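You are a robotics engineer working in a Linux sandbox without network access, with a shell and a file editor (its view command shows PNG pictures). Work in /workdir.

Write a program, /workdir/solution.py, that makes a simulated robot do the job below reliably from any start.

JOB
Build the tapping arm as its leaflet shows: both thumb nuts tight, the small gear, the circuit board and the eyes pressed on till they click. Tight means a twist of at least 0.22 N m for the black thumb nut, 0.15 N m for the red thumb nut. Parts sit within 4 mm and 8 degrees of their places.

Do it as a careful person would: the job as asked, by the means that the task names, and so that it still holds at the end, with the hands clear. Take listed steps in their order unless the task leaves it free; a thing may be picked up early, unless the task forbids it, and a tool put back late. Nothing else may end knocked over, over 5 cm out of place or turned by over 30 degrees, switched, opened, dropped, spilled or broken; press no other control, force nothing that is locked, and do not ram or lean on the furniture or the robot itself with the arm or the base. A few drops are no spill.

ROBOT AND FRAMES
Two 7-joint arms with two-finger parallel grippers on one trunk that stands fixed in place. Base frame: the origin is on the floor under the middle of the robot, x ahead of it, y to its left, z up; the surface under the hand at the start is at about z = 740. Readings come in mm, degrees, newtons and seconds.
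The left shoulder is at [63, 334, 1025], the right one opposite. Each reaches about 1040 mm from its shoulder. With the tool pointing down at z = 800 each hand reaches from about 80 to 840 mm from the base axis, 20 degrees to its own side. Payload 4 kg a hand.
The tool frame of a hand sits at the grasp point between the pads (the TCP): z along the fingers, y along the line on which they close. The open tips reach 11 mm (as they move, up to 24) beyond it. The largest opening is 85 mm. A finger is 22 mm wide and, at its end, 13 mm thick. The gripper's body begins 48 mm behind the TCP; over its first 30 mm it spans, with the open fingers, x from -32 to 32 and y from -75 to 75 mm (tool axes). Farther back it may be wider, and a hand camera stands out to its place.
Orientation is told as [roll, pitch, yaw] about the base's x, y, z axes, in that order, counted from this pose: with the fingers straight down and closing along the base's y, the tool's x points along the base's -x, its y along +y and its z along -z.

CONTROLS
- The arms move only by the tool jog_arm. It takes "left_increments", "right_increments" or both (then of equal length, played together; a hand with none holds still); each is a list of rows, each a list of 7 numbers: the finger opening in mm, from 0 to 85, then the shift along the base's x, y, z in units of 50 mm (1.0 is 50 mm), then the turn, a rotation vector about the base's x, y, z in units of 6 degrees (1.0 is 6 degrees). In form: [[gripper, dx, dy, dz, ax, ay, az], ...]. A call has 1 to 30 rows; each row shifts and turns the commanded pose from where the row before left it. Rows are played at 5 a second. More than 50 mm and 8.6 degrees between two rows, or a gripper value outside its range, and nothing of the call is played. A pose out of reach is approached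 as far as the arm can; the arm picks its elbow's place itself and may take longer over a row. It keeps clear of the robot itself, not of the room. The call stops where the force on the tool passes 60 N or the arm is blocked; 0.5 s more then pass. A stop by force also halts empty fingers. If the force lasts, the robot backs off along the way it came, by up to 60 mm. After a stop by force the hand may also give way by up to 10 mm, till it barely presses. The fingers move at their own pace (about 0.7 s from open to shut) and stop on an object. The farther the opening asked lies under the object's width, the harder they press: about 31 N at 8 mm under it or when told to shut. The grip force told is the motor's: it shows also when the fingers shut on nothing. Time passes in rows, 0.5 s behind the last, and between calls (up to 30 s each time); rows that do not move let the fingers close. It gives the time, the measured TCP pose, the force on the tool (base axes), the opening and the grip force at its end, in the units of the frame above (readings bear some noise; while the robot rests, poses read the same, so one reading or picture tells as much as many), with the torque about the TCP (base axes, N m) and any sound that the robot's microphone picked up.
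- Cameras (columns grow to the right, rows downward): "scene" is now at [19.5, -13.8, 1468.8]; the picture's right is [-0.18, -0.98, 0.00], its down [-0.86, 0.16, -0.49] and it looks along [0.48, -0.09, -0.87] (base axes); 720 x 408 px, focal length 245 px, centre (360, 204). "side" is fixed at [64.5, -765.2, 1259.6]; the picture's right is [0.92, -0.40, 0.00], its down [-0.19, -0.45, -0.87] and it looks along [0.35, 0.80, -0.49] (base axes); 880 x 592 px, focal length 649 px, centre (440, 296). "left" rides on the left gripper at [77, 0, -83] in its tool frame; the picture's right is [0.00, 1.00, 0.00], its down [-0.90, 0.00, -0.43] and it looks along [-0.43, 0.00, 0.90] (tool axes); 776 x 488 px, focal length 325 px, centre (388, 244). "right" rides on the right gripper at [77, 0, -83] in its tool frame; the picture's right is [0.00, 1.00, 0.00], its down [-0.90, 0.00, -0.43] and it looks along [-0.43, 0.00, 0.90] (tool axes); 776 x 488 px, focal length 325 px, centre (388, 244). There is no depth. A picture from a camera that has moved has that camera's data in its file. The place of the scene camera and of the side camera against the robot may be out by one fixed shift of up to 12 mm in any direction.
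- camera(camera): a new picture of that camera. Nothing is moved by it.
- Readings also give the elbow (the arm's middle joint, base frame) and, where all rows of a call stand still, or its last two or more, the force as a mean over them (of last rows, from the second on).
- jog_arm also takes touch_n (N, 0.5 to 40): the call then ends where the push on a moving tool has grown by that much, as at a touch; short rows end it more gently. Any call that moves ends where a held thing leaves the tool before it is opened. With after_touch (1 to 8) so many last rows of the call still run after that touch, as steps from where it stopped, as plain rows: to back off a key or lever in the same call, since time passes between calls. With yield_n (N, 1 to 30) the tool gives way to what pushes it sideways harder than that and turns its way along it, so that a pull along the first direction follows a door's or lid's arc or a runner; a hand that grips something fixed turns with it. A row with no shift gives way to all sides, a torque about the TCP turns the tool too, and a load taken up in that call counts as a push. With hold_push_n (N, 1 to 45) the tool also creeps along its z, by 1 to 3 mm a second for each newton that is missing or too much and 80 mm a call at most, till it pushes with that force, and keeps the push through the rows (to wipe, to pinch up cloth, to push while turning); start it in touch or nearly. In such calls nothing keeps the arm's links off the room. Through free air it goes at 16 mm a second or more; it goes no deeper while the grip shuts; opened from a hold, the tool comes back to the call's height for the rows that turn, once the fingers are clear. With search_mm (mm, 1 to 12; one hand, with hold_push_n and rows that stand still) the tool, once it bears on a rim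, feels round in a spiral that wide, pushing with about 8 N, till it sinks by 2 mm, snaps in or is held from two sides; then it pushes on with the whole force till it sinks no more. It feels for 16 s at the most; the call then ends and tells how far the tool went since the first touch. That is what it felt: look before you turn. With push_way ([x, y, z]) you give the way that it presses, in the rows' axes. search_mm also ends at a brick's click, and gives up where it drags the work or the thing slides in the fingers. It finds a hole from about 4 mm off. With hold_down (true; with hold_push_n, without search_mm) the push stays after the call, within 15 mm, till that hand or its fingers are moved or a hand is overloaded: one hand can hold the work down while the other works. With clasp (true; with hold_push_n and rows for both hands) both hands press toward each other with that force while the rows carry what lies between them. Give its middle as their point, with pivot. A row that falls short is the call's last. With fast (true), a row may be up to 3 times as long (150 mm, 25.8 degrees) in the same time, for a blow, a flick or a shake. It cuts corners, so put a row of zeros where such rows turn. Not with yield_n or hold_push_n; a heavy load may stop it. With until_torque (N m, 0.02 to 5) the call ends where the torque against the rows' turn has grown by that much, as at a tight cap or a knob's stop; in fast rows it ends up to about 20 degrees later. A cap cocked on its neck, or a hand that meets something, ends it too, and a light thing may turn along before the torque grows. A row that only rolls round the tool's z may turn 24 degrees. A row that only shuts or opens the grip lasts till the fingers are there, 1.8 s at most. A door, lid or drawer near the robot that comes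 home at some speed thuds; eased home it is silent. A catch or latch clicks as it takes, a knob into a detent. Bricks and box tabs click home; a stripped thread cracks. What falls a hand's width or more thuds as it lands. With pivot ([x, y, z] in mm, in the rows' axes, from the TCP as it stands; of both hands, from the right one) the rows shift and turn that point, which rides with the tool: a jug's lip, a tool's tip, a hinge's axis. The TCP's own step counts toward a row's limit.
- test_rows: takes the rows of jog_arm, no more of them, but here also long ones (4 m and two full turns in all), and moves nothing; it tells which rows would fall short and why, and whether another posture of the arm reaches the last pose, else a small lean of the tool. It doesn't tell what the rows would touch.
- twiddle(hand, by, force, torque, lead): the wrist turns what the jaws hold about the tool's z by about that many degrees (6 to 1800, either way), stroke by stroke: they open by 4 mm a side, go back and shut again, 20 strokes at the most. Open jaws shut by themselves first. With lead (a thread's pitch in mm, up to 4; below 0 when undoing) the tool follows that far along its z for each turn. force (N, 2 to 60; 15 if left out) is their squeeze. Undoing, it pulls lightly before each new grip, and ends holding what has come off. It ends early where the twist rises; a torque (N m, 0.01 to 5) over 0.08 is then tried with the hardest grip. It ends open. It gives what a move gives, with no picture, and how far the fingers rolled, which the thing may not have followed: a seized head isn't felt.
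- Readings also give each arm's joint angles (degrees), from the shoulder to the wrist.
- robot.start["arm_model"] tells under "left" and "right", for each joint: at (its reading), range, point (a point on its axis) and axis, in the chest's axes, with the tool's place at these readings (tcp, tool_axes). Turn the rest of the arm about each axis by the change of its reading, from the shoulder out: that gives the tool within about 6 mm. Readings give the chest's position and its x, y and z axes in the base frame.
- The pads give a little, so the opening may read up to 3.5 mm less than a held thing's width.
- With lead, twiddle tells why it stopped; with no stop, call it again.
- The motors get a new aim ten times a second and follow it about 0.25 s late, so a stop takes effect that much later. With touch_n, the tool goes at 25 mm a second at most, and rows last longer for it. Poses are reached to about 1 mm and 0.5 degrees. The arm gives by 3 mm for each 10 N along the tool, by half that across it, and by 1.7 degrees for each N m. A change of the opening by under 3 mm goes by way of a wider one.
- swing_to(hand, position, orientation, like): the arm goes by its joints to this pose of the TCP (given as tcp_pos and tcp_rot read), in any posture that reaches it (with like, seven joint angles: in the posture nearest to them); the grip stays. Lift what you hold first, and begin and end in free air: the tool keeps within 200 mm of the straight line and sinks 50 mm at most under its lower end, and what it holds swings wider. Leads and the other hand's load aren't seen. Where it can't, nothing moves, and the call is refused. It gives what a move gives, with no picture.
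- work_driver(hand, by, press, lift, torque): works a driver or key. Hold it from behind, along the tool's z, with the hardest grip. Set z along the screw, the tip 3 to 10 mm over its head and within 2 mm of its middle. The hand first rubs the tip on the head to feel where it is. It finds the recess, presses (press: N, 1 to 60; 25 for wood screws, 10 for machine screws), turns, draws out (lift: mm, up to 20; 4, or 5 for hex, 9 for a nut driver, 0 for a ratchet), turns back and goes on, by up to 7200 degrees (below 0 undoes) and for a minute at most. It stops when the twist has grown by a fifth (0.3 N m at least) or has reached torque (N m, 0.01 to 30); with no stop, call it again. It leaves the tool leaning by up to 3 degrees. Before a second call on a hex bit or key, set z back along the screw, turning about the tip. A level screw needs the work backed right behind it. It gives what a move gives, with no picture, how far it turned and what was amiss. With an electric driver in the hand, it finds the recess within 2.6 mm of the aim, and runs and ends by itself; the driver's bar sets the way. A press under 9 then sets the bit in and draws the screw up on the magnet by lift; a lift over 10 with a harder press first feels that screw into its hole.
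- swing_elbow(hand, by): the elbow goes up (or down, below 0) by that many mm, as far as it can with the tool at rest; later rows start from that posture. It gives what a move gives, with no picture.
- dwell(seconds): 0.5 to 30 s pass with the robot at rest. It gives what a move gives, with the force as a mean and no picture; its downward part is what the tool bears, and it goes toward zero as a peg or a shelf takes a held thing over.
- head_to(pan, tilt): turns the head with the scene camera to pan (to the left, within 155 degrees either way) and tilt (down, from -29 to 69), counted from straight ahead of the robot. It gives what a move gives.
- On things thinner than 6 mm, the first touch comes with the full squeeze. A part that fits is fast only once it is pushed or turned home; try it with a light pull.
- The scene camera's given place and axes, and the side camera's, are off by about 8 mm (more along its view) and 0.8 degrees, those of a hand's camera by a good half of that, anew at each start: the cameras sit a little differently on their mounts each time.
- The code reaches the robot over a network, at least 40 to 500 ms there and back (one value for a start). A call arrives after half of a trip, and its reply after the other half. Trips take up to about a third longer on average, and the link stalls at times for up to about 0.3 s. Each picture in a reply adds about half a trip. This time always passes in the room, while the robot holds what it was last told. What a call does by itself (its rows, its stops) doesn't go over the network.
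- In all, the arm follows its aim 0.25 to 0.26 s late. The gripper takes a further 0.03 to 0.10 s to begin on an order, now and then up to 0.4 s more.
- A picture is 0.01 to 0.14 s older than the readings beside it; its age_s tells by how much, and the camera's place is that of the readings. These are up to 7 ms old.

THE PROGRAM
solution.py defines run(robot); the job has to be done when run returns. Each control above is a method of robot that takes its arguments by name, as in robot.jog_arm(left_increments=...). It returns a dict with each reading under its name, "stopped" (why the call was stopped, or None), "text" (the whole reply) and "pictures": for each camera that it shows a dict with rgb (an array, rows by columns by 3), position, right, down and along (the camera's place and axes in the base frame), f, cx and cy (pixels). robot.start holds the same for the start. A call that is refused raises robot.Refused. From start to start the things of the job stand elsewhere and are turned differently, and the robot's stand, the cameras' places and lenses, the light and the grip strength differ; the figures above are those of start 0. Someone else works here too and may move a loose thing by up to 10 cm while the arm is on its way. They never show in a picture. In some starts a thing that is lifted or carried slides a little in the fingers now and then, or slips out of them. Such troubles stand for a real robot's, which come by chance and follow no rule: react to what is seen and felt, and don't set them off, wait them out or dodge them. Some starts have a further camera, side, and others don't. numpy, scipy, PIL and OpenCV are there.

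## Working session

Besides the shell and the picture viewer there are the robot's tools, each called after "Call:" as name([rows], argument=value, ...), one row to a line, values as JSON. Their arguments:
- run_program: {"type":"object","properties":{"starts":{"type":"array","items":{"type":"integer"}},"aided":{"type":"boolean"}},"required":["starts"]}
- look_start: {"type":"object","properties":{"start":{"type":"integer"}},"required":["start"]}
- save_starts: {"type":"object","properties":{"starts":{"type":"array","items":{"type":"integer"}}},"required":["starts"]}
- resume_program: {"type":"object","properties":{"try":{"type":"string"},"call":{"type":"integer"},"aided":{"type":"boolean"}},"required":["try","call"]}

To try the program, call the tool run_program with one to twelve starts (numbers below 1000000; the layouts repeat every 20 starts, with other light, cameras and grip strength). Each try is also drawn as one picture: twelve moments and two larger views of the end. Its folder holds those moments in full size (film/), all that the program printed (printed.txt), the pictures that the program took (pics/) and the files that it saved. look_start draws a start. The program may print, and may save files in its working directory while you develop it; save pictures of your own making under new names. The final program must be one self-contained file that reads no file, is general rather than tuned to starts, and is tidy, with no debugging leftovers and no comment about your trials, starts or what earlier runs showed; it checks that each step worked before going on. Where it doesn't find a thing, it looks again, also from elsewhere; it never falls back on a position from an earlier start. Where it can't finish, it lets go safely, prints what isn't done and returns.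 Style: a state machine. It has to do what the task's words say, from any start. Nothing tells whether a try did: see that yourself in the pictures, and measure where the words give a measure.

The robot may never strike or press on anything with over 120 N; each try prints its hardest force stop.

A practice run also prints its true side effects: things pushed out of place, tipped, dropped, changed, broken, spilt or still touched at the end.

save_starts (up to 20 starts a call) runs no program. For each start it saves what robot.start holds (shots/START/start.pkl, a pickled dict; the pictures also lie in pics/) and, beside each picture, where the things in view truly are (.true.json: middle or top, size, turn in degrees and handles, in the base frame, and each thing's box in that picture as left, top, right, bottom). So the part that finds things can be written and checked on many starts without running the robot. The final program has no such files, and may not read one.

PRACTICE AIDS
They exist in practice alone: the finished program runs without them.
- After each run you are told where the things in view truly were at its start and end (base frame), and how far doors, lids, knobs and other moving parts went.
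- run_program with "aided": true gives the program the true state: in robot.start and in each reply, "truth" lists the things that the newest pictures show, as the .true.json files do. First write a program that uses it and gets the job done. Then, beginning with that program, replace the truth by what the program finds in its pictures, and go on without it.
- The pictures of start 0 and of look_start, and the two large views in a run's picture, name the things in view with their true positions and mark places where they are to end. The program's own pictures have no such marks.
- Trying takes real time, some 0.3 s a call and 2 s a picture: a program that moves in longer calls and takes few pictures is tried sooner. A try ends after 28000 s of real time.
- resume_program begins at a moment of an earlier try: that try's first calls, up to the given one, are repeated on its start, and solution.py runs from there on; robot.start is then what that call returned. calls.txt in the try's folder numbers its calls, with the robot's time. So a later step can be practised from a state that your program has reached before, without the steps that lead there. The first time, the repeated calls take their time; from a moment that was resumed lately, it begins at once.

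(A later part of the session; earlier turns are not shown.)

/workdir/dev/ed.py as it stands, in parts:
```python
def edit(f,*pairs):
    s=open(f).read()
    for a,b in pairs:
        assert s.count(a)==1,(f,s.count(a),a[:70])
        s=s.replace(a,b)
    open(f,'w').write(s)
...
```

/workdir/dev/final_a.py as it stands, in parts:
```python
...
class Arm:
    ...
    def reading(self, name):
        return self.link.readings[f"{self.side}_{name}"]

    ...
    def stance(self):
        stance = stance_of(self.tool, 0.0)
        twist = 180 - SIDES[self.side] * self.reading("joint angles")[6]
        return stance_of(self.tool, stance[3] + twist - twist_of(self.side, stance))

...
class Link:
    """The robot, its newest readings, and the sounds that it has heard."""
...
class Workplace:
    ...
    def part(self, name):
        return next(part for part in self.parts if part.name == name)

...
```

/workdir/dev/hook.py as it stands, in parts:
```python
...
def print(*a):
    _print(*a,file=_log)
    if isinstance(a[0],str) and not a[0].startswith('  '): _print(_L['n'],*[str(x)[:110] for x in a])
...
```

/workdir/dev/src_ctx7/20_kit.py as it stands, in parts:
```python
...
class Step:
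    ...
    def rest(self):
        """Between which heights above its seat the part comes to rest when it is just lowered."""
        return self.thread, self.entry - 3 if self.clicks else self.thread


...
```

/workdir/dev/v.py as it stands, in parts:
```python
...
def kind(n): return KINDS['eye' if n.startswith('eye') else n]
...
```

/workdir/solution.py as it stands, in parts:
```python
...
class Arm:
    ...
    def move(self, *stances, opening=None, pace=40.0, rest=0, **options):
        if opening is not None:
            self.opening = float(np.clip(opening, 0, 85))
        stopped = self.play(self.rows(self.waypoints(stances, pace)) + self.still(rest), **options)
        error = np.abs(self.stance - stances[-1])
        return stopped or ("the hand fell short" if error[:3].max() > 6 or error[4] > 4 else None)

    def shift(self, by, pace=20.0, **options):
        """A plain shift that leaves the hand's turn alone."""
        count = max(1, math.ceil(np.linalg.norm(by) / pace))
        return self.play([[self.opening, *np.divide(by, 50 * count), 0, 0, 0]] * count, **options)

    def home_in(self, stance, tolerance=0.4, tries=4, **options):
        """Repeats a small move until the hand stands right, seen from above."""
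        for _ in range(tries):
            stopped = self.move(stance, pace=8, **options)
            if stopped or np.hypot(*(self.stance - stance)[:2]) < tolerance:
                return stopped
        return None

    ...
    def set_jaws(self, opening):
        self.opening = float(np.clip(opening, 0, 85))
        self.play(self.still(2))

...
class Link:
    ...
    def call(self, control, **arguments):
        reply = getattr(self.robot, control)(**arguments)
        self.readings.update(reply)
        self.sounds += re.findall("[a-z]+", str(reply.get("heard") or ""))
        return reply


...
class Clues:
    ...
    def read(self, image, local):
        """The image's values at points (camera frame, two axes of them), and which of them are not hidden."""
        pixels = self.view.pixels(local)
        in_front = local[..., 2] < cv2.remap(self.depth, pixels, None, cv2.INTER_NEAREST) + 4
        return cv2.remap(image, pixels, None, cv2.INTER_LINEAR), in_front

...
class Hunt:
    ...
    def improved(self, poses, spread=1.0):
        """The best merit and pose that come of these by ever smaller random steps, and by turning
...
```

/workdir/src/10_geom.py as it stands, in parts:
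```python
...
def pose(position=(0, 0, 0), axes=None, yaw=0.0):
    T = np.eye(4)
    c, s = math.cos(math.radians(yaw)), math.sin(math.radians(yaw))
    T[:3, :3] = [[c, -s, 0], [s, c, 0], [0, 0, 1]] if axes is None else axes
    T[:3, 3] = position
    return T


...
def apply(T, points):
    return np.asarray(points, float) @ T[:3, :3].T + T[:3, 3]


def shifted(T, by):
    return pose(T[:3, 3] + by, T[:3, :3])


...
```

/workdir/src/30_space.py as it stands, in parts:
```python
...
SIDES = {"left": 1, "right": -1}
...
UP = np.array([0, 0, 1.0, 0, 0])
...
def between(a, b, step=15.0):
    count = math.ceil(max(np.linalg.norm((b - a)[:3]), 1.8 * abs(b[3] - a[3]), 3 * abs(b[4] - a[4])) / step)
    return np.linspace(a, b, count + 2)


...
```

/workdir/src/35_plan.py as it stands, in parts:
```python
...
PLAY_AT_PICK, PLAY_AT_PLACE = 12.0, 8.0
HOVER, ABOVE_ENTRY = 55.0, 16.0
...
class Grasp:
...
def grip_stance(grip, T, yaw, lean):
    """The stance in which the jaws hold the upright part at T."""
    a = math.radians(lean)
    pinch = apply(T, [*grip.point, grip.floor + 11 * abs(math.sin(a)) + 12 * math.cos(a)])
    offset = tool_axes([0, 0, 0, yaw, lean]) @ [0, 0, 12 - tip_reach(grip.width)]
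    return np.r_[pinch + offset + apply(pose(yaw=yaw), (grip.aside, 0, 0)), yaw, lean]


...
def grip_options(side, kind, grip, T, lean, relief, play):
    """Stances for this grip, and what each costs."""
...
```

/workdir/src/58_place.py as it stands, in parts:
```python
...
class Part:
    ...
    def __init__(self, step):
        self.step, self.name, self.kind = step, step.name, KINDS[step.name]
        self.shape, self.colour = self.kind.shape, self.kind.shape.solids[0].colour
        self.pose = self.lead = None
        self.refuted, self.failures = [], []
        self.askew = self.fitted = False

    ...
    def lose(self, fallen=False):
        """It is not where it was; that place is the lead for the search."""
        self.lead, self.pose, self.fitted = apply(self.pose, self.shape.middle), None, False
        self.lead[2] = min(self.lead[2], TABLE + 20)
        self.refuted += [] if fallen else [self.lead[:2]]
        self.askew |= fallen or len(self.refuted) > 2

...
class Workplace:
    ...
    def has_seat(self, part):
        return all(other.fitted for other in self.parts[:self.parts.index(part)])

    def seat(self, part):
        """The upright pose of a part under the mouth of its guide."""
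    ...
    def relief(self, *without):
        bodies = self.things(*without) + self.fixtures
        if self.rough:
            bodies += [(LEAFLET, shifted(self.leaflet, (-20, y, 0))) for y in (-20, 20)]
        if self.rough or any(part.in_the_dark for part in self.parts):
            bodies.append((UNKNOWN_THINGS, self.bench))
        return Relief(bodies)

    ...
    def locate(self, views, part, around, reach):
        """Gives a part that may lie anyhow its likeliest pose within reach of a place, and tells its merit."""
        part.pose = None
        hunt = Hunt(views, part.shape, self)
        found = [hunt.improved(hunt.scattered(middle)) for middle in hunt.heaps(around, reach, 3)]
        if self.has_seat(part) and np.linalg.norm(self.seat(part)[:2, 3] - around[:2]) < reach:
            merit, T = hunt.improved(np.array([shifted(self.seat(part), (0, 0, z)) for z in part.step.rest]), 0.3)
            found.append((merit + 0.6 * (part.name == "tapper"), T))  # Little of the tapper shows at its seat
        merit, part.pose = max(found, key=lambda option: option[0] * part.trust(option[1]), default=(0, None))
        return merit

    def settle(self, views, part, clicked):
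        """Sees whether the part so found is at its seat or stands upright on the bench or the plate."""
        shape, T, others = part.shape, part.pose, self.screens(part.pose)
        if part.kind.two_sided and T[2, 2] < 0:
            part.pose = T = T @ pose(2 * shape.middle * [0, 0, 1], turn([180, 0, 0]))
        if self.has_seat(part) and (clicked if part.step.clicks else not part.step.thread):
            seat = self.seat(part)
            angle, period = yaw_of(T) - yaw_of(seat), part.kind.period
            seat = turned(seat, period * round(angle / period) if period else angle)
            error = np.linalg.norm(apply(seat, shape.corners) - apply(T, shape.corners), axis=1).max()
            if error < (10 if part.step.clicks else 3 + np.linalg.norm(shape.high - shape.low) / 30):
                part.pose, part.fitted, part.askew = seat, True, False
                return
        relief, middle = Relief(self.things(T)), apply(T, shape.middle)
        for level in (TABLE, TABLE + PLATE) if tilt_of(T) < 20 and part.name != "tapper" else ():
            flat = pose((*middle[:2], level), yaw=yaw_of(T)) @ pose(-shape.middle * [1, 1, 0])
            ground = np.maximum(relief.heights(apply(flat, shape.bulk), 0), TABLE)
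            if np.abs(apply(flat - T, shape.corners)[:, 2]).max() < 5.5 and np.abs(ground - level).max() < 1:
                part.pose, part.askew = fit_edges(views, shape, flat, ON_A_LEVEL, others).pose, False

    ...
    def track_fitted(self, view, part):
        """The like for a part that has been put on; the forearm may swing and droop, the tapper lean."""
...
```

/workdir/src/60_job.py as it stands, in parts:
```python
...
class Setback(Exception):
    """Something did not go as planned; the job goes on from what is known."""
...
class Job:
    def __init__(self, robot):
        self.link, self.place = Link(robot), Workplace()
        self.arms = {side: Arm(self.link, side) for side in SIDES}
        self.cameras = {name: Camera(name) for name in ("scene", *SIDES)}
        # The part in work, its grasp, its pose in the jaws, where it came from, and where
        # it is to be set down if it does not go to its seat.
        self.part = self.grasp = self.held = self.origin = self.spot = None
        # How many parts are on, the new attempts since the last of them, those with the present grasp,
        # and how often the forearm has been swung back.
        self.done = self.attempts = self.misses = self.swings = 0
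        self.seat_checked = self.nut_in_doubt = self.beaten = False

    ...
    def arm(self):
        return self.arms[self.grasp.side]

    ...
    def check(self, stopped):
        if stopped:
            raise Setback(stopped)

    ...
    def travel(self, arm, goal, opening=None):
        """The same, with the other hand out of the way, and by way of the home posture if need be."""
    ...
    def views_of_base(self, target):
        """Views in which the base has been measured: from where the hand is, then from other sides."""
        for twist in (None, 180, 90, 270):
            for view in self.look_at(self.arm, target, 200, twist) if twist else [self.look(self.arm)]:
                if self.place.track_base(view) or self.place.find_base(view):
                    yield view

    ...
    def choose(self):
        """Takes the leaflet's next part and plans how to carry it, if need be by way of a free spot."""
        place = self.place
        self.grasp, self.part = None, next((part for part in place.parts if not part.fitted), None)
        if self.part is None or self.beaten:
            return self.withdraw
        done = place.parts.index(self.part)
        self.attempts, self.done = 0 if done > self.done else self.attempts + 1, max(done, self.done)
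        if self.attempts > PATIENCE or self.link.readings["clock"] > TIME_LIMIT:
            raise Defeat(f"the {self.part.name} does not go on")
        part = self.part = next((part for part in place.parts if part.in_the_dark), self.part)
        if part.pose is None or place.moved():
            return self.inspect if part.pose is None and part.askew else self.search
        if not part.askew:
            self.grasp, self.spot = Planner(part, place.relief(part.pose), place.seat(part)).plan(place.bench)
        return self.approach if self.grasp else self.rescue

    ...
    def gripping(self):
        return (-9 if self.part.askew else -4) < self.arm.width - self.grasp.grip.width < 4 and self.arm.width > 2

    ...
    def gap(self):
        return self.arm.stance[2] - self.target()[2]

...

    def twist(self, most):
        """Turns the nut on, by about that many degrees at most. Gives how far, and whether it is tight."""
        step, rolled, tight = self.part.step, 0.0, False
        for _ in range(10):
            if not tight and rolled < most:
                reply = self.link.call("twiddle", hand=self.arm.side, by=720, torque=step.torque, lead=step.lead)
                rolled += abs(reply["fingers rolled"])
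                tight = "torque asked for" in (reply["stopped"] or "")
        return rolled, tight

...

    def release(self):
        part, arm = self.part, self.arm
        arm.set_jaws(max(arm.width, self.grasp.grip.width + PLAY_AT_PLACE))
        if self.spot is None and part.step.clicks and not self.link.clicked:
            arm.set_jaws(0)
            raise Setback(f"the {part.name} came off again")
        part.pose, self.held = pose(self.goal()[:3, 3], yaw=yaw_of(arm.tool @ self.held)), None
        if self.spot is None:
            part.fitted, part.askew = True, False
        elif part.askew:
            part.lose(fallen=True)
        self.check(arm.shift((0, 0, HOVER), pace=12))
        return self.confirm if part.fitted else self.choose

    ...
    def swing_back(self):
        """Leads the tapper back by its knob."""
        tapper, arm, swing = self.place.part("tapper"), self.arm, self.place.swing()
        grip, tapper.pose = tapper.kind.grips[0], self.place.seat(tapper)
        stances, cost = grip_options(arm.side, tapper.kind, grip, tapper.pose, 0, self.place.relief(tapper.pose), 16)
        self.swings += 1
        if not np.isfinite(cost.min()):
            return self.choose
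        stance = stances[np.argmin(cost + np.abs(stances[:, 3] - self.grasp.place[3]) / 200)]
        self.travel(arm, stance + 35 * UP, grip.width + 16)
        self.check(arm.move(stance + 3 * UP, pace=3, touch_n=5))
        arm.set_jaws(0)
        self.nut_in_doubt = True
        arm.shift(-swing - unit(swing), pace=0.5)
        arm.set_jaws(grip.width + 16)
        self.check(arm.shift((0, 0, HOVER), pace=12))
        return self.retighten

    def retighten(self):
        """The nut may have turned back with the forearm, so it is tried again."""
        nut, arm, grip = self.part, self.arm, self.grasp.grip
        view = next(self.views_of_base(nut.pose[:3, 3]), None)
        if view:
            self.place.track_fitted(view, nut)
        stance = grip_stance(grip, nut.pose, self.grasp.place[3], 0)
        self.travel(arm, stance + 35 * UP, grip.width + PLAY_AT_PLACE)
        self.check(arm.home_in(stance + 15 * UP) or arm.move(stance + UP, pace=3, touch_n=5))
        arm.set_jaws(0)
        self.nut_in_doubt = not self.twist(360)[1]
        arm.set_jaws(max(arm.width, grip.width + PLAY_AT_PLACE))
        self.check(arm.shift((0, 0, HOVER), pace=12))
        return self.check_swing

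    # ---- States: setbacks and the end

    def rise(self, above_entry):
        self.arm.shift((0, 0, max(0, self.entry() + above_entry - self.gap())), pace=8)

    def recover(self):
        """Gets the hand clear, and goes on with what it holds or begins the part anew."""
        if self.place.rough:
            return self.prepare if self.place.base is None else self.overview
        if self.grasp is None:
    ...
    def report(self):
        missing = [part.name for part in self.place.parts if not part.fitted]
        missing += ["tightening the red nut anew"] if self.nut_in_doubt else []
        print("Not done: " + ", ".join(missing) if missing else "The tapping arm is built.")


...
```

```bash
cd /workdir; for d in runs/024_*; do echo $d $(stat -c '%y' $d/printed.txt | cut -c12-19) $(ls -t $d/pics | tail -1 | xargs -I{} stat -c '%y' $d/pics/{} | cut -c12-19) $(ls -t $d/pics | head -1 | xargs -I{} stat -c '%y' $d/pics/{} | cut -c12-19) $(tail -1 $d/calls.txt); done; nproc; ls runs/024_start103; sed -n 262,300p runs/024_start103/calls.txt; cat src/40_arm.py; grep -n "thread\|lead" src/20_kit.py
```

```text
runs/024_start100 06:32:37 00:00:00 00:00:00 433 1374.4 s jog_arm
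runs/024_start101 06:29:16 00:00:00 00:00:00 398 1117.2 s jog_arm
runs/024_start102 06:27:53 00:00:00 00:00:00 384 1158.5 s jog_arm
runs/024_start103 06:55:57 00:00:00 00:00:00 705 2265.7 s jog_arm
runs/024_start112 06:28:52 00:00:00 00:00:00 395 1100.4 s jog_arm
runs/024_start115 06:28:41 00:00:00 00:00:00 438 1163.1 s jog_arm
runs/024_start116 06:29:06 00:00:00 00:00:00 387 1115.9 s jog_arm
runs/024_start117 06:28:18 00:00:00 00:00:00 395 1076.8 s jog_arm
runs/024_start118 06:29:25 00:00:00 00:00:00 389 1138.4 s jog_arm
runs/024_start119 06:34:52 00:00:00 00:00:00 496 1399.6 s jog_arm
2
calls.txt
film
film.png
pics
printed.txt
solution.py
262 492.6 s jog_arm
263 494.4 s jog_arm
264 495.8 s jog_arm
265 496.3 s test_rows
266 502.9 s jog_arm
267 505.6 s jog_arm
268 505.7 s camera
269 508.1 s jog_arm
270 509.0 s jog_arm
271 509.8 s jog_arm
272 510.6 s jog_arm
273 512.7 s jog_arm
274 512.8 s camera
275 575.3 s twiddle
276 641.5 s twiddle
277 707.6 s twiddle
278 772.2 s twiddle
279 833.0 s twiddle
280 892.3 s twiddle
281 894.4 s twiddle
282 896.5 s twiddle
283 898.7 s twiddle
284 900.8 s twiddle
285 901.8 s jog_arm
286 903.0 s jog_arm
287 903.3 s test_rows
288 904.1 s jog_arm
289 908.4 s jog_arm
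290 914.8 s swing_to
291 915.0 s test_rows
292 915.8 s jog_arm
293 921.8 s jog_arm
294 921.9 s camera
295 922.3 s test_rows
296 923.1 s jog_arm
297 929.5 s jog_arm
298 929.7 s camera
299 930.0 s test_rows
300 930.9 s jog_arm


# --------------------------------------------------------------------------
# Moving an arm
# --------------------------------------------------------------------------

HOMES = {side: unwound(side, (370, 330 * sign, 1130, 70 * sign, 0)) for side, sign in SIDES.items()}
PARKING = {side: unwound(side, (260, 620 * sign, 1100, 100 * sign, 0)) for side, sign in SIDES.items()}


class Arm:
    """One arm. Every move starts from the measured pose, so no error builds up."""

    def __init__(self, link, side):
        self.link, self.side = link, side
        self.opening = min(85.0, self.width)

    def reading(self, name):
        return self.link.readings[f"{self.side}_{name}"]

    @property
    def width(self):
        return self.reading("width")

    @property
    def tool(self):
        axes = Rotation.from_euler("xyz", self.reading("tcp_rot"), degrees=True).as_matrix()
        return pose(self.reading("tcp_pos"), axes * [-1, 1, -1])

    @property
    def stance(self):
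        stance = stance_of(self.tool, 0.0)
        twist = 180 - SIDES[self.side] * self.reading("joint angles")[6]
        return stance_of(self.tool, stance[3] + twist - twist_of(self.side, stance))

    @property
    def parked(self):
        return np.linalg.norm((self.stance - PARKING[self.side])[:3]) < 20

    @property
    def force(self):
        return np.linalg.norm(self.reading("ft_force"))

    @property
    def wound_up(self):
        """Whether the arm has drifted far from its elbow-up posture."""
        return np.abs(self.reading("joint angles"))[[0, 2, 4]].max() > 95

    def waypoints(self, stances, pace):
        """Poses along straight legs through the stances; long legs ease in and out."""
        poses, start = [self.tool], self.stance
        for end in stances:
            askew = turn_between(tool_pose(start), poses[-1])
            angle = np.hypot(*(end - start)[3:]) + np.linalg.norm(askew)
            count = max(1, math.ceil(np.linalg.norm((end - start)[:3]) / pace), math.ceil(angle / 7.8))
            eased = pace > 15 and count > 1
            shares = np.cumsum([0.3, 0.7] + [1] * (count - 1) + [0.7, 0.3] if eased else [1] * count)
            for share in shares / shares[-1]:
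                stance = start + (end - start) * share
                poses.append(pose(stance[:3], turn(askew * (1 - share)) @ tool_axes(stance)))
            start = end
        return poses[1:]

    def rows(self, poses):
        return [np.r_[self.opening, (b[:3, 3] - a[:3, 3]) / 50, turn_between(a, b) / 6].tolist()
                for a, b in zip([self.tool] + poses, poses)]

    def reaches(self, stances):
        poses = self.waypoints(stances, 40)
        rows = self.rows(poses[::-math.ceil(len(poses) / 30)][::-1])
        try:
            return "fall short" not in self.link.call("test_rows", **{f"{self.side}_increments": rows})["text"]
        except self.link.robot.Refused:
            return False

    def play(self, rows, **options):
        """Plays the rows; tells why they stopped, if they did."""
        for k in range(0, len(rows), 30):
            chunk = [[float(value) for value in row] for row in rows[k:k + 30]]
            stopped = self.link.call("jog_arm", **{f"{self.side}_increments": chunk}, **options)["stopped"]
            if stopped:
                return stopped
        return None

    def still(self, count=1):
        return [[self.opening, 0, 0, 0, 0, 0, 0]] * count

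    def move(self, *stances, opening=None, pace=40.0, rest=0, **options):
        if opening is not None:
            self.opening = float(np.clip(opening, 0, 85))
        stopped = self.play(self.rows(self.waypoints(stances, pace)) + self.still(rest), **options)
        error = np.abs(self.stance - stances[-1])
        return stopped or ("the hand fell short" if error[:3].max() > 6 or error[4] > 4 else None)

    def shift(self, by, pace=20.0, **options):
        """A plain shift that leaves the hand's turn alone."""
        count = max(1, math.ceil(np.linalg.norm(by) / pace))
        return self.play([[self.opening, *np.divide(by, 50 * count), 0, 0, 0]] * count, **options)

    def home_in(self, stance, tolerance=0.4, tries=4, **options):
        """Repeats a small move until the hand stands right, seen from above."""
        for _ in range(tries):
            stopped = self.move(stance, pace=8, **options)
            if stopped or np.hypot(*(self.stance - stance)[:2]) < tolerance:
                return stopped
        return None

    def swing_home(self):
        """From free air into an elbow-up posture in front of the shoulder."""
        yaw, sign = wrap(float(HOMES[self.side][3])), SIDES[self.side]
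        for x, y, z in (0, 0, 0), (0, -120, 0), (40, 0, 100), (-60, -60, 60), (0, 80, 100):
            position = (HOMES[self.side][:3] + [x, sign * y, z]).tolist()
            with contextlib.suppress(self.link.robot.Refused):
                return self.link.call("swing_to", hand=self.side, position=position, orientation=[0, 0, yaw],
                                      like=[0, 0, 0, 90, 0, 90, 110])["stopped"]
        return None

    def set_jaws(self, opening):
        self.opening = float(np.clip(opening, 0, 85))
        self.play(self.still(2))

    def push(self, newtons, rows=5, **options):
        return self.play(self.still(rows), hold_push_n=newtons, push_way=[0, 0, -1], **options)


class Link:
    """The robot, its newest readings, and the sounds that it has heard."""

    def __init__(self, robot):
        self.robot, self.readings, self.sounds = robot, dict(robot.start), []

    @property
    def clicked(self):
        """Whether a part has clicked home, and has not come off since."""
        return [sound for sound in self.sounds if sound in ("snap", "pop")][-1:] == ["snap"]

    def call(self, control, **arguments):
        reply = getattr(self.robot, control)(**arguments)
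        self.readings.update(reply)
        self.sounds += re.findall("[a-z]+", str(reply.get("heard") or ""))
        return reply
124:    till it `clicks`, or its thread takes `thread` above the seat and is turned up to `torque`."""
131:    thread: float = 0.0
132:    lead: float = 0.0
138:        return self.thread, self.entry - 3 if self.clicks else self.thread
150:    Step("black nut", "base", pose((*POST, 80)), 12, thread=7, lead=1.25, torque=0.3),
153:    Step("red nut", "upper arm", pose((55, 0, 27.5)), 10.5, thread=6, lead=1.0, torque=0.21),
```

```bash
cd /workdir; cat src/35_plan.py; cat dev/mk.py; grep -h -i "twiddle" runs/022*/printed.txt | cut -c1-420 | head -24
```

```text
# --------------------------------------------------------------------------
# Choosing a hand and a grasp
# --------------------------------------------------------------------------

LEANS = (0, 8, -8, 16, -16, 24, -24, 32, 40)
PLAY_AT_PICK, PLAY_AT_PLACE = 12.0, 8.0
HOVER, ABOVE_ENTRY = 55.0, 16.0
CRAMP = {0: np.inf, 1.5: 6.0, 3: 2.5, 5: 1.2, 8: 0.6, 12: 0.25, 20: 0.0}


@dataclasses.dataclass
class Grasp:
    cost: float
    side: str
    grip: Grip
    pick: np.ndarray
    place: np.ndarray
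    play: float = PLAY_AT_PICK

    @property
    def opening(self):
        return min(85.0, self.grip.width + self.play)


def grip_stance(grip, T, yaw, lean):
    """The stance in which the jaws hold the upright part at T."""
    a = math.radians(lean)
    pinch = apply(T, [*grip.point, grip.floor + 11 * abs(math.sin(a)) + 12 * math.cos(a)])
    offset = tool_axes([0, 0, 0, yaw, lean]) @ [0, 0, 12 - tip_reach(grip.width)]
    return np.r_[pinch + offset + apply(pose(yaw=yaw), (grip.aside, 0, 0)), yaw, lean]


def stance_costs(side, stances, relief, opening):
    """How hard each stance is for the arm, and how cramped for the hand."""
    cost = strain(side, stances) + strain(side, stances + 28 * UP)
    easy = np.isfinite(cost)
    if easy.any():
        cost[easy] += [CRAMP[margin] for margin in relief.clearance(stances[easy], opening)]
    return cost


def grip_options(side, kind, grip, T, lean, relief, play):
    """Stances for this grip, and what each costs."""
    yaws = np.arange(0, 360, 15) if grip.across is None else grip.across + np.array([-90, 90])
    stances = unwound(side, [grip_stance(grip, T, yaw_of(T) + yaw, lean) for yaw in yaws])
    cost = stance_costs(side, stances, relief, grip.width + play)
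    if kind.period and lean:
        points, on_finger = hand_points(round(grip.width))
        for k in np.flatnonzero(np.isfinite(cost)):
            if kind.shape.distance(apply(inverse(T) @ tool_pose(stances[k]), points[~on_finger])).min() < 5:
                cost[k] = np.inf
    return stances, cost


class Planner:
    """Plans how one part gets to its seat. Grasps like those that have failed count as dearer."""

    def __init__(self, part, relief, seat):
        self.part, self.kind, self.relief, self.seat = part, part.kind, relief, seat
        self.known = {}

    def options(self, side, grip, T, lean, play):
        key = side, grip, T.tobytes(), lean, play
            self.known[key] = grip_options(side, self.kind, grip, T, lean, self.relief, play)

    def grasps(self, source, target):
        """The ways to carry the part from `source` to `target`, the best first."""
        fitting, found = target is self.seat, []
        grips = [(rank, grip) for rank, grip in enumerate(self.kind.grips) if grip.firm or not fitting]
        leans = (0,) if fitting and self.part.step.thread else LEANS
        for side, (rank, grip), lean in itertools.product(SIDES, grips, leans):
            picks, pick_cost = self.options(side, grip, source, lean, PLAY_AT_PICK)
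            pick_cost = pick_cost + strain(side, picks + HOVER * UP) / 4
            if not np.isfinite(pick_cost).any():
                continue
            places, place_cost = self.options(side, grip, target, lean, PLAY_AT_PLACE)
            for failed in self.part.failures:
                if failed.side == side and failed.grip is grip:
                    pick_cost = pick_cost + 0.5 + (np.abs(picks - failed.pick)[:, 3:].max(1) < 20)
            cost = pick_cost[:, None] + place_cost + np.abs(picks[:, None, 3] - places[:, 3]) / 400
            if self.kind.period == 360:
                cost[~np.eye(len(cost), dtype=bool)] = np.inf
            cost += abs(lean) / 10 + 0.5 * rank + max(0, -SIDES[side] * source[1, 3]) / 120
            for i, j in zip(*np.unravel_index(np.argsort(cost, None)[:3], cost.shape)):
                if np.isfinite(cost[i, j]):
                    found.append(Grasp(cost[i, j], side, grip, picks[i], places[j]))
        return sorted(found, key=lambda grasp: grasp.cost)

    def best(self, source, target):
        """The best of them for which there is a clear route, or None."""
        rise = (self.part.step.entry if target is self.seat else 0) + ABOVE_ENTRY
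        for grasp in self.grasps(source, target)[:12]:
            load = apply(inverse(tool_pose(grasp.pick)) @ source, self.kind.shape.bulk)
            if find_route(grasp.side, grasp.pick, grasp.place + rise * UP, self.relief, grasp.grip.width, load):
                return grasp
        return None

    def free_spots(self, bench, radius, count):
        """Places on the open bench where the part can be set down to be taken anew."""
        spots = []
        grid = apply(bench, [(x, y, 0) for x in np.arange(radius + 15, 330, 15) for y in range(-820, -40, 15)])
        for margin in (radius + 35, radius + 20, radius + 8):
            free = grid[self.relief.heights(grid, margin) == 0]
            far = sum(np.linalg.norm(free - T[:3, 3], axis=1) for T in (self.seat, self.part.pose))
            for point in free[np.argsort(far + 2 * np.abs(free[:, 0] - 480))]:
                if len(spots) < count and all(np.linalg.norm(point - spot) > 60 for spot in spots):
                    spots.append(point)
        return spots

    def plan(self, bench):
        """The next grasp, and the spot to which it takes the part (None for its seat)."""
        direct = self.best(self.part.pose, self.seat)
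        lowest, plan = direct.cost - 3 if direct else np.inf, (direct, None)
        points = self.free_spots(bench, self.kind.shape.radius, 6) if lowest > 5 and not self.part.socket else ()
        for point, turn_ in itertools.product(points, range(0, self.kind.period or 90, 90)):
            spot = pose(point, yaw=yaw_of(self.seat) + turn_)
            first = self.best(self.part.pose, spot)
            second = first and first.cost < lowest and self.best(spot, self.seat)
            if second and max(first.cost, second.cost + 2) < lowest:
                lowest, plan = max(first.cost, second.cost + 2), (first, spot)
        return plan


def centred(held, grip):
    """A part's pose in the tool frame, once the closing jaws have drawn it to their middle."""
    pinch = np.r_[grip.point, grip.floor]
    if grip.across is not None:
        across = held[:3, :3] @ pose(yaw=grip.across)[:3, 0]
        askew = np.degrees(np.cross(across, [0, np.sign(across[1]), 0]))
        held = held @ pose(pinch, turn(askew @ held[:3, :3])) @ pose(-pinch)
    return shifted(held, (0, -apply(held, pinch)[1], 0))


def delivery(kind, held, goal, near_yaw):
    """The stance, with about that yaw, in which the held part comes to stand at the goal."""
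    angle = near_yaw - stance_of(goal @ inverse(held), near_yaw)[3]
    if kind.period:
        angle = kind.period * round(angle / kind.period)
    stance = stance_of(goal @ pose(yaw=angle) @ inverse(held), near_yaw)
    stance[:3] += goal[:3, 3] - (tool_pose(stance) @ held)[:3, 3]
    return stance


def best_delivery(grasp, kind, held, goal, relief):
    """The best of all such stances for the part as it now sits in the jaws, or None."""
    yaws = grasp.place[3] + np.arange(0, 360, kind.period or 15)
    stances = unwound(grasp.side, [delivery(kind, held, goal, yaw) for yaw in yaws])
    cost = stance_costs(grasp.side, stances + 1.5 * UP, relief, grasp.grip.width + PLAY_AT_PLACE - 2)
    cost += np.abs(stances[:, 3] - grasp.place[3]) / 30
    return stances[cost.argmin()] if np.isfinite(cost.min()) else None


# --------------------------------------------------------------------------
# Getting hold of a part that lies askew, and setting it right
# --------------------------------------------------------------------------

WIDE_LEANS = np.arange(-32, 57, 8)


def pinches(shape, T):
    """Where level jaws can pinch the part at T: the grip, the hand's yaw, and what that costs."""
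    points, bearings = apply(T, shape.bulk), np.degrees(np.arctan2(T[1, :3], T[0, :3]))
    for solid in (solid for solid in shape.solids if solid.half.min() > 2.9):
        yaws = bearings[2] + np.arange(0, 360, 22.5) if solid.round else bearings[:, None] + [0, 90, 180, 270]
        for yaw in np.unique(np.round(yaws / 3) * 3 % 360):
            axes = pose(yaw=yaw)[:3, :3]
            way = axes[:, 1] @ T[:3, :3]
            square = np.abs([*np.repeat(np.hypot(*way[:2]), 2), way[2]] if solid.round else way)
            slant, across = math.degrees(math.acos(min(square.max(), 1))), math.degrees(math.atan2(way[1], way[0]))
            across = None if square.argmax() == 2 else across if solid.round else 90 * round(across / 90)
            offsets = [np.linspace(5 - half, half - 5, 5 if half > 30 else 3)
                       if share < square.max() and half > 10 else [0] for share, half in zip(square, solid.half)]
            for offset in itertools.product(*offsets) if slant < 46 else ():
                local = (points - apply(T, solid.centre + offset)) @ axes
                ends = np.percentile(local[(np.abs(local[:, 0]) < 9) & (local[:, 2] > -6), 1], (0, 100))
                width, point = np.ptp(ends), solid.centre + offset + way * ends.mean()
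                if width < min(2 * solid.half[square.argmax()] + 10, 72):
                    off_centre = np.linalg.norm(point - shape.surface[0].mean(0))
                    cost = (slant / 20) ** 2 + slant / 20 + off_centre / 30 + 8 / width
                    yield Grip(width, point[2], across, point[:2], firm=False), yaw, cost


class Rescuer(Planner):
    """Plans how a part that lies anyhow gets to a free spot, as upright as can be. The tapper
    cannot stand there: it goes straight to its seat, or is laid down in a handier way."""

    def tilts(self, up):
        """How far the part is from upright, by the upward share of its axis."""
        return np.degrees(np.arccos(np.clip(np.abs(up) if self.kind.two_sided else up, -1, 1)))

    def drawback(self, tilt):
        """The cost of letting go at that tilt: the part falls upright, on its side, or on its back."""
        if self.part.name == "tapper":
            return np.abs(tilt - 87) / 6 + 6
        return np.interp(tilt, (0, 25, 60, 92, 115, 180), (0, 2, 6, 7, 16, 20))

    def picks(self, relief, play):
        """Grasps still without a place, the most promising first. `relief` holds the part too."""
        T, found = self.part.pose, []
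        lean, bite, aside = np.array(list(itertools.product(WIDE_LEANS, (10, 6, 3), (0, 7, -7))), float).T
        for (grip, yaw, hold), side in itertools.product(pinches(self.kind.shape, T), SIDES):
            stances = np.c_[np.tile([*apply(T, (*grip.point, grip.floor)), yaw], (len(lean), 1)), lean]
            back = np.c_[aside, 0 * aside, tip_reach(grip.width) - bite]
            stances[:, :3] -= (tool_axes(stances) @ back[..., None])[..., 0]
            stances, up = unwound(side, stances), T[:3, 2] @ pose(yaw=yaw)[:3, :3]
            cost = hold + stance_costs(side, stances, relief, grip.width + play - 1)
            cost += np.abs(lean) / 40 + (10 - bite) ** 2 / 40 + np.abs(aside) / 12
            for failed in self.part.failures:
                cost += 2 * (np.abs(stances - failed.pick).max(1) < 20)
            turns = np.radians(WIDE_LEANS - lean[:, None])
            least_tilt = self.tilts(up[2] * np.cos(turns) - up[0] * np.sin(turns)).min(1)
            hope = np.interp(least_tilt, (0, 92, 115, 180), (0, 8, 16, 20))
            best = cost.reshape(len(WIDE_LEANS), -1).argmin(1) + np.flatnonzero((bite == 10) & (aside == 0))
            found += [(cost[k] + hope[k], Grasp(cost[k], side, grip, stances[k], stances[k], play))
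                      for k in best if np.isfinite(cost[k])]
        return [grasp for _, grasp in sorted(found, key=lambda option: option[0])]

    def put_down(self, grasp, held, points):
        """The grasp with the best stance in which to let go of the part over one of the points."""
        choices = itertools.product(points, (0, 5, 11), range(0, 360, 30), range(-40, 65, 4))
        stances = np.array([(*point[:2], TABLE + drop, yaw, lean) for point, drop, yaw, lean in choices], float)
        axes, cost = tool_axes(stances), (stances[:, 2] - TABLE) / 6 + np.abs(stances[:, 4]) / 60
        corners, up = apply(held, self.kind.shape.corners) @ axes.transpose(0, 2, 1), axes @ held[:3, 2]
        stances[:, :3] -= np.c_[corners[..., :2].mean(1), corners[..., 2].min(1)]
        stances, tilt = unwound(grasp.side, stances), self.tilts(up[:, 2])
        cost += self.drawback(tilt) + (tilt > 25) * (1 + up[:, 0])
        cost += np.abs(stances[:, 3] - grasp.pick[3]) / 200 + strain(grasp.side, stances)
        for some in np.array_split(np.argsort(cost), 12):
            cost[some] += stance_costs(grasp.side, stances[some], self.relief, grasp.grip.width + PLAY_AT_PICK)
            if np.isfinite(cost[some].min()):
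                break
        best = some[cost[some].argmin()]
        return dataclasses.replace(grasp, cost=grasp.cost + cost[best], place=stances[best])

    def plans(self, bench, relief):
        """Grasps, the best first, each with its spot (None for the seat) and its route there."""
        shape, found = self.kind.shape, []
        points = self.free_spots(bench, np.linalg.norm(shape.high - shape.low) / 2 + 15, 4)
        for grasp in (self.picks(relief, PLAY_AT_PICK) or self.picks(relief, 6))[:80]:
            held = centred(inverse(tool_pose(grasp.pick)) @ self.part.pose, grasp.grip)
            if self.part.name == "tapper" and grasp.grip.floor > 70 and abs(held[1, 2]) < 0.02:
                place = best_delivery(grasp, self.kind, held, self.seat, self.relief)
                if place is not None and -41 < place[4] < 57:
                    direct = dataclasses.replace(grasp, cost=grasp.cost + abs(place[4]) / 30, place=place)
                    found.append((direct, held, None))
            if sum(spot is not None for *_, spot in found) < 12 and points:
                grasp = self.put_down(grasp, held, points)
                found += [(grasp, held, tool_pose(grasp.place) @ held)] if np.isfinite(grasp.cost) else []
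        for grasp, held, spot in sorted(found, key=lambda plan: plan[0].cost):
            goal = grasp.place + (ABOVE_ENTRY + (self.part.step.entry if spot is None else 0)) * UP
            route = find_route(grasp.side, grasp.pick, goal, self.relief, grasp.grip.width, apply(held, shape.bulk))
            if route:
                yield grasp, spot, route + [grasp.place]


# --------------------------------------------------------------------------
# Choosing where to look from
# --------------------------------------------------------------------------

LENS = np.array([77.0, 0, -83])
SIGHT = unit([-0.3, 0, 0.95])


def viewpoints(side, target, distance, relief, screens, aside=0.0, eyes=()):
    """Stances from which the hand's camera sees the target from that far, the best first. The target
    lies `aside` from the picture's middle, and is seen from other sides than from those `eyes`."""
    stances = np.array([(0, 0, 0, yaw, lean) for yaw in range(0, 360, 20)
                        for lean in (-30, -18, -6, 6, 18, 30, 42)], float)
    axes = tool_axes(stances)
    sight = distance * SIGHT + [0, aside, 0]
    stances[:, :3] = target - axes @ (LENS + sight)
    stances = unwound(side, stances)
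    cost = strain(side, stances) + np.abs(stances[:, 4] - 10) / 25
    for eye in eyes:
        cost += 5 * np.exp(-2.3 * np.linalg.norm(unit(target - eye) - axes @ unit(sight), axis=1))
    easy = np.isfinite(cost) & ~hidden(target - axes @ sight, target, screens, 15)
    easy[easy] = relief.clearance(stances[easy], 85, margins=(20,)) > 0
    return stances[easy][np.argsort(cost[easy])]
"""python dev/mk.py [dev | resume RUN CALL [state]] -> solution.py"""
import sys,glob,os,base64
s=''.join(open(f).read() for f in sorted(glob.glob('src/*.py')))
if len(sys.argv)>1:
    h=open('dev/hook.py').read()
    if sys.argv[1]=='resume':
        c=int(sys.argv[3]); h=h.replace('RESUME=None','RESUME=%r'%((c,base64.b64encode(open(f'runs/{sys.argv[2]}/s{c:03d}.pkl','rb').read()).decode(),(sys.argv+[None])[4]),))
    if os.environ.get('X'): h+='\n'+open(os.environ['X']).read()
    s+='\n\n'+h
open('solution.py','w').write(s); compile(s,'solution.py','exec'); print(len(s.splitlines()),'lines')
```

```bash
cd /workdir; grep -n -i "nut" src/20_kit.py; sed -n 1,60p src/30_space.py; cat > dev/x_tw.py <<'EOF'


_call = Link.call


def _logged(self, control, **arguments):
    reply = _call(self, control, **arguments)
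    if control == "twiddle":
        s = arguments["hand"]
        print("TW", round(reply["clock"]), arguments, reply.get("fingers rolled"), "|", reply["stopped"], "|", reply[s + "_tcp_pos"], reply[s + "_tcp_rot"], reply[s + "_width"], reply[s + "_ft_force"], reply[s + "_joint angles"], reply.get("heard"))
        print("   ", reply["text"][:300].replace("\n", " / "))
    return reply


Link.call = _logged
_tighten = Job.tighten


def tighten(self):
    print("T0", self.arm.side, self.arm.stance.round(1), self.arm.reading("tcp_rot"), self.arm.reading("joint angles"), self.arm.width, self.gap())
    return _tighten(self)


Job.tighten = tighten
_choose = Job.choose


def choose(self):
    nut = self.place.part("black nut")
    if (nut.fitted and not getattr(nut, "loose", False)) or self.link.readings["clock"] > 1300:
        return None
    return _choose(self)


Job.choose = choose
EOF
```

```text
102:    "black nut": toothed(star(8, 17, 13.9, 0.23, 0.37), 14, 4.4, "black", 34, 3),
115:    "red nut": toothed(star(8, 13, 10.7, 0.22, 0.34), 12, 3.4, "red", 26, 3),
150:    Step("black nut", "base", pose((*POST, 80)), 12, thread=7, lead=1.25, torque=0.3),
153:    Step("red nut", "upper arm", pose((55, 0, 27.5)), 10.5, thread=6, lead=1.0, torque=0.21),


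# --------------------------------------------------------------------------
# Where a hand can be. A stance is (x, y, z, yaw, lean): the fingers close along
# a level line and lean about it.
# --------------------------------------------------------------------------

SIDES = {"left": 1, "right": -1}
HAND_LENGTH = 309.5
MARGINS = (1.5, 3, 5, 8, 12, 20)
UP = np.array([0, 0, 1.0, 0, 0])


def tool_axes(stances):
    stances = np.asarray(stances, float)
    turns = Rotation.from_euler("yz", stances[..., [4, 3]], degrees=True)
    return turns.as_matrix() * [-1, 1, -1]


def tool_pose(stance):
    return pose(stance[:3], tool_axes(stance))


def stance_of(tool, near_yaw):
    yaw = near_yaw + wrap(math.degrees(math.atan2(-tool[0, 1], tool[1, 1])) - near_yaw)
    return np.r_[tool[:3, 3], yaw, math.degrees(math.atan2(tool[2, 0], -tool[2, 2]))]


def tip_reach(opening):
    """How far the finger tips stand beyond the TCP."""
    return math.sqrt(57.0 ** 2 - (opening / 2 - 5.7) ** 2) - 32.65


def skin(xs, ys, zs, step):
    axes = [np.linspace(a, b, max(2, math.ceil((b - a) / step) + 1)) for a, b in (xs, ys, zs)]
    grid = np.stack(np.meshgrid(*axes), -1).reshape(-1, 3)
    return grid[((grid == grid.min(0)) | (grid == grid.max(0))).any(1)]


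def finger_boxes(opening):
    reach, half = tip_reach(opening), opening / 2
    one = [((-11, 11), (half, half + 14), (reach - 38, reach)),
           ((-20, 20), (half + 2, half + 30), (reach - 60, reach - 36)),
           ((-14, 14), (max(half + 30, 45), max(half + 34, 72)), (-80, -18))]
    return one + [(xs, (-ys[1], -ys[0]), zs) for xs, ys, zs in one]


HAND_BOXES = [((-32, 32), (-45, 45), (-80, -48)), ((-60, -35), (-30, 30), (-105, -70)),
              ((55, 105), (-20, 20), (-108, -62)), ((30, 85), (-47, 47), (-150, -122))]
WRIST = np.vstack([np.c_[circle(46), np.full(64, z)][::3] for z in range(-80, -370, -20)])


@functools.lru_cache(None)
def hand_points(opening):
    """Points on the hand (tool frame), and which of them are on the finger ends."""
    boxes = finger_boxes(opening)
    points = np.vstack([skin(*b, 4 if k % 3 == 0 else 7) for k, b in enumerate(boxes)]
                       + [skin(*b, 9) for b in HAND_BOXES] + [WRIST])
    return points, points[:, 2] > tip_reach(opening) - 35
```

```bash
cd /workdir; cp -r src dev/src_final_a; cat > dev/p71.py <<'EOF'
exec(open('dev/ed.py').read())
J='src/60_job.py'
edit(J,
 ("self.seat_checked = self.nut_in_doubt = self.beaten = False","self.seat_checked = self.beaten = False"),
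 ("next((part for part in place.parts if not part.fitted), None)","next((part for part in place.parts if part.loose or not part.fitted), None)"),
 ("""        if not part.askew:
            self.grasp, self.spot = Planner(""","""        if part.loose:
            return self.retighten
        if not part.askew:
            self.grasp, self.spot = Planner("""),
 ("        self.nut_in_doubt = True\n","        self.part.loose = True\n"),
 ("""        missing += ["tightening the red nut anew"] if self.nut_in_doubt else []\n""",
  """        missing += [f"tightening the {part.name}" for part in self.place.parts if part.loose]\n"""),
)
between(J,"    def twist(self, most):","    def release(self):",'''    def twist(self, lead):
        """Turns the nut on. Gives how much of its thread is left by the count of turns, and whether it
        is tight. A stop by torque counts only where the nut has hardly turned before it."""
        step = self.part.step
        left = step.thread
        for _ in range(12):
            reply = self.link.call("twiddle", hand=self.arm.side, by=720, torque=step.torque, lead=lead)
            rolled, stop = abs(reply["fingers rolled"]), "torque asked for" in (reply["stopped"] or "")
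            left -= rolled / 360 * step.lead
            if rolled < 60 or (left < -2 * step.lead and not stop):
                break
        return left, stop and rolled < 60

    def comes_off(self):
        """Tries the nut with a light pull."""
        arm, start = self.arm, self.arm.stance
        arm.set_jaws(0)
        if not self.gripping():
            return False
        if not arm.shift((0, 0, 12), pace=1, touch_n=5) and self.gripping():
            return True
        arm.move(start, pace=2, touch_n=5)
        return False

    def tighten(self):
        """Turns the nut down till it is tight. One that binds early, or never takes, comes off again;
        one that is on its thread but not tight is left there, to be taken anew."""
        nut, step, arm = self.part, self.part.step, self.arm
        left, tight = self.twist(step.lead)
        if tight and left < 2.5:
            return self.release
        if tight:
            turns = min((step.thread - left) / step.lead + 1, 5)
            self.link.call("twiddle", hand=arm.side, by=-360 * turns, lead=-step.lead)
        if self.comes_off():
            raise Setback(f"the {nut.name} did not take its thread")
        nut.loose = True
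        nut.failures.append(self.grasp)
        return self.release

''')
between(J,"    def retighten(self):","    # ---- States: setbacks and the end",'''    def retighten(self):
        """Takes a nut that may be loose low down, where it sits, and lets it run down between the pads."""
        nut, place = self.part, self.place
        grasp = self.grasp = grasp_in_place(nut, place.relief(nut.pose))
        arm, self.spot = self.arm, None
        self.travel(arm, grasp.place + HOVER * UP, grasp.opening)
        view = next(self.views_of_base(nut.pose[:3, 3]), None)
        if view:
            place.track_fitted(view, nut)
        stance = grip_stance(grasp.grip, nut.pose, grasp.place[3], 0)
        self.travel(arm, stance + 35 * UP, grasp.opening)
        self.check(arm.home_in(stance + 15 * UP) or arm.move(stance + UP, pace=3, touch_n=5))
        arm.set_jaws(0)
        if not self.gripping():
            nut.lose(fallen=True)
            raise Setback(f"the {nut.name} is not on its thread")
        nut.loose = not self.twist(lead=0.1)[1]
        if nut.loose:
            raise Setback(f"the {nut.name} did not get tight")
        arm.set_jaws(max(arm.width, grasp.opening))
        self.check(arm.shift((0, 0, HOVER), pace=12))
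        return self.check_swing if nut.name == "red nut" else self.choose

''')
edit('src/58_place.py',
 ("""    unless it is known to stand upright on a level.\"\"\"""","""    unless it is known to stand upright on a level. A nut is `loose` while it is on but not known to be tight.\"\"\""""),
 ("self.askew = self.fitted = False","self.askew = self.fitted = self.loose = False"),
 ("self.lead, self.pose, self.fitted = apply(self.pose, self.shape.middle), None, False","self.lead, self.pose, self.fitted, self.loose = apply(self.pose, self.shape.middle), None, False, False"),
 ("""            merit, T = hunt.improved(np.array([shifted(self.seat(part), (0, 0, z)) for z in part.step.rest]), 0.3)
""","""            seated = [shifted(self.seat(part), (0, 0, z)) for z in (0, part.step.rest[1])]
            merit, T = hunt.improved(np.array(seated), 0.3)
"""),
 ("if self.has_seat(part) and (clicked if part.step.clicks else not part.step.thread):","if self.has_seat(part) and (clicked or not part.step.clicks):"),
 ("""            error = np.linalg.norm(apply(seat, shape.corners) - apply(T, shape.corners), axis=1).max()
""","""            rise = np.clip(T[2, 3] - seat[2, 3], 0, part.step.thread * 0.7)
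            error = np.linalg.norm(apply(seat - T, shape.corners) + (0, 0, rise), axis=1).max()
"""),
 ("part.pose, part.fitted, part.askew = seat, True, False","part.pose, part.fitted, part.askew, part.loose = seat, True, False, bool(part.step.thread)"),
)
edit('src/35_plan.py',
 ('''class Planner:
''','''def grasp_in_place(part, relief):
    """The best upright grasp of a part at its seat, unlike those that have failed there."""
    grip, found = next(grip for grip in part.kind.grips if grip.firm), []
    for side in SIDES:
        stances, cost = grip_options(side, part.kind, grip, part.pose, 0, relief, PLAY_AT_PLACE)
        cost += sum(3 * (np.abs(stances - failed.place).max(1) < 50) for failed in part.failures if failed.side == side)
        found.append(Grasp(cost.min(), side, grip, stances[cost.argmin()], stances[cost.argmin()], PLAY_AT_PLACE))
    return min(found, key=lambda grasp: grasp.cost)


class Planner:
'''))
EOF
python dev/p71.py && awk 'length>120' src/*.py; grep -n "def apply" -A4 src/10_geom.py; sed -n 60,120p src/30_space.py; sed -n 55,80p src/20_kit.py; python dev/mk.py && cat dev/x_tw.py >> solution.py
```

```text
28:def apply(T, points):
29-    return np.asarray(points, float) @ T[:3, :3].T + T[:3, 3]
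30-
31-
32-def shifted(T, by):


def points_at(stances, opening, load):
    """The like in the base frame for each stance, with the points of what the hand holds."""
    local, on_finger = hand_points(round(opening))
    if load is not None:
        local, on_finger = np.vstack([local, load]), np.r_[on_finger, np.zeros(len(load), bool)]
    return local @ tool_axes(stances).transpose(0, 2, 1) + stances[:, None, :3], on_finger


def shoulder_of(side):
    return np.array([60.0, 330.0 * SIDES[side], 1025.0])


def wrist_from_shoulder(side, stances):
    stances = np.asarray(stances, float)
    return stances[..., :3] - HAND_LENGTH * tool_axes(stances)[..., 2] - shoulder_of(side)


def twist_of(side, stances):
    """Roll of the last joint with the elbow up; its stops lie near 0 and 360."""
    way = wrist_from_shoulder(side, stances)
    return np.asarray(stances)[..., 3] - np.degrees(np.arctan2(way[..., 1], way[..., 0]))


def unwound(side, stances):
    """The same stances, with the yaw counted so that it lies between the stops."""
    stances = np.array(stances, float)
    stances[..., 3] -= 360 * (twist_of(side, stances) // 360)
    return stances


def strain(side, stances, slack=0.0):
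    """0 for easy stances, more toward the arm's limits, infinite beyond them."""
    way = wrist_from_shoulder(side, stances)
    span, spare = np.linalg.norm(way, axis=-1), 180 - np.abs(twist_of(side, stances) - 180)
    cost = (np.clip((330 - span) / 75, 0, None) ** 2 + np.clip((span - 670) / 55, 0, None) ** 2
            + np.clip((45 - spare) / 35, 0, None) ** 2)
    possible = (span > 257 - slack) & (span < 730 + slack / 3) & (spare > 18 - 2 * slack) & (way[..., 0] > 40)
    return np.where(possible, cost, np.inf)


class Relief:
    """The heights of all that stands on and round the bench, a cell to the mm."""

    CORNER, SIZE = np.array([-100, -1000]), np.array([1400, 2000])

    def __init__(self, bodies):
        corners = [apply(T, solid.corners) for shape, T in bodies for solid in shape.solids]
        self.patches = sorted(((c[:, 2].max(), c[:, :2]) for c in corners), key=lambda patch: patch[0])
        self.grown = {}

    def heights(self, points, margin):
        """The highest thing within `margin` of each point, seen from above."""
        if margin not in self.grown:
            cells = np.zeros(self.SIZE[::-1], np.uint16)
            for top, outline in self.patches:
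                wide = (outline[:, None] + margin * circle(1.0)).reshape(-1, 2) - self.CORNER
                cv2.fillConvexPoly(cells, cv2.convexHull(np.rint(wide).astype(np.int32)), int(top * 10))
            self.grown[margin] = cells
        cell = np.clip((points[..., :2] - self.CORNER + 0.5).astype(int), 0, self.SIZE - 1)
    def __init__(self, width, floor, across=None, point=(0, 0), aside=0.0, firm=True):
        self.width, self.floor, self.across, self.firm = width, floor, across, firm
        self.point, self.aside = np.array(point, float), aside


class Kind:
    """A sort of part. It serves as well after a turn by `period` (0: any turn), and if it
    is `two_sided`, upside down."""

    def __init__(self, shape, period, grips, teeth=0, two_sided=False):
        self.shape, self.period, self.grips = shape, period, grips
        self.teeth, self.two_sided = teeth, two_sided


def washer(diameter, height, hole, colour, floor):
    shape = Shape([cylinder(diameter, 0, height, colour)], [(circle(hole), z) for z in (0, height)], 1.0)
    return Kind(shape, 0, [Grip(diameter, floor)], two_sided=True)


def toothed(outline, height, hole, colour, width, floor):
    radii = np.hypot(*outline.T)
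    body = cylinder(1.6 * radii.max() + 0.4 * radii.min(), 0, height, colour, edges="")
    shape = Shape([body], [(circle(hole), z) for z in (0, height)], 1.0, outline)
    return Kind(shape, 0, [Grip(width, floor)], len(outline) // 4, two_sided=True)


2488 lines
```

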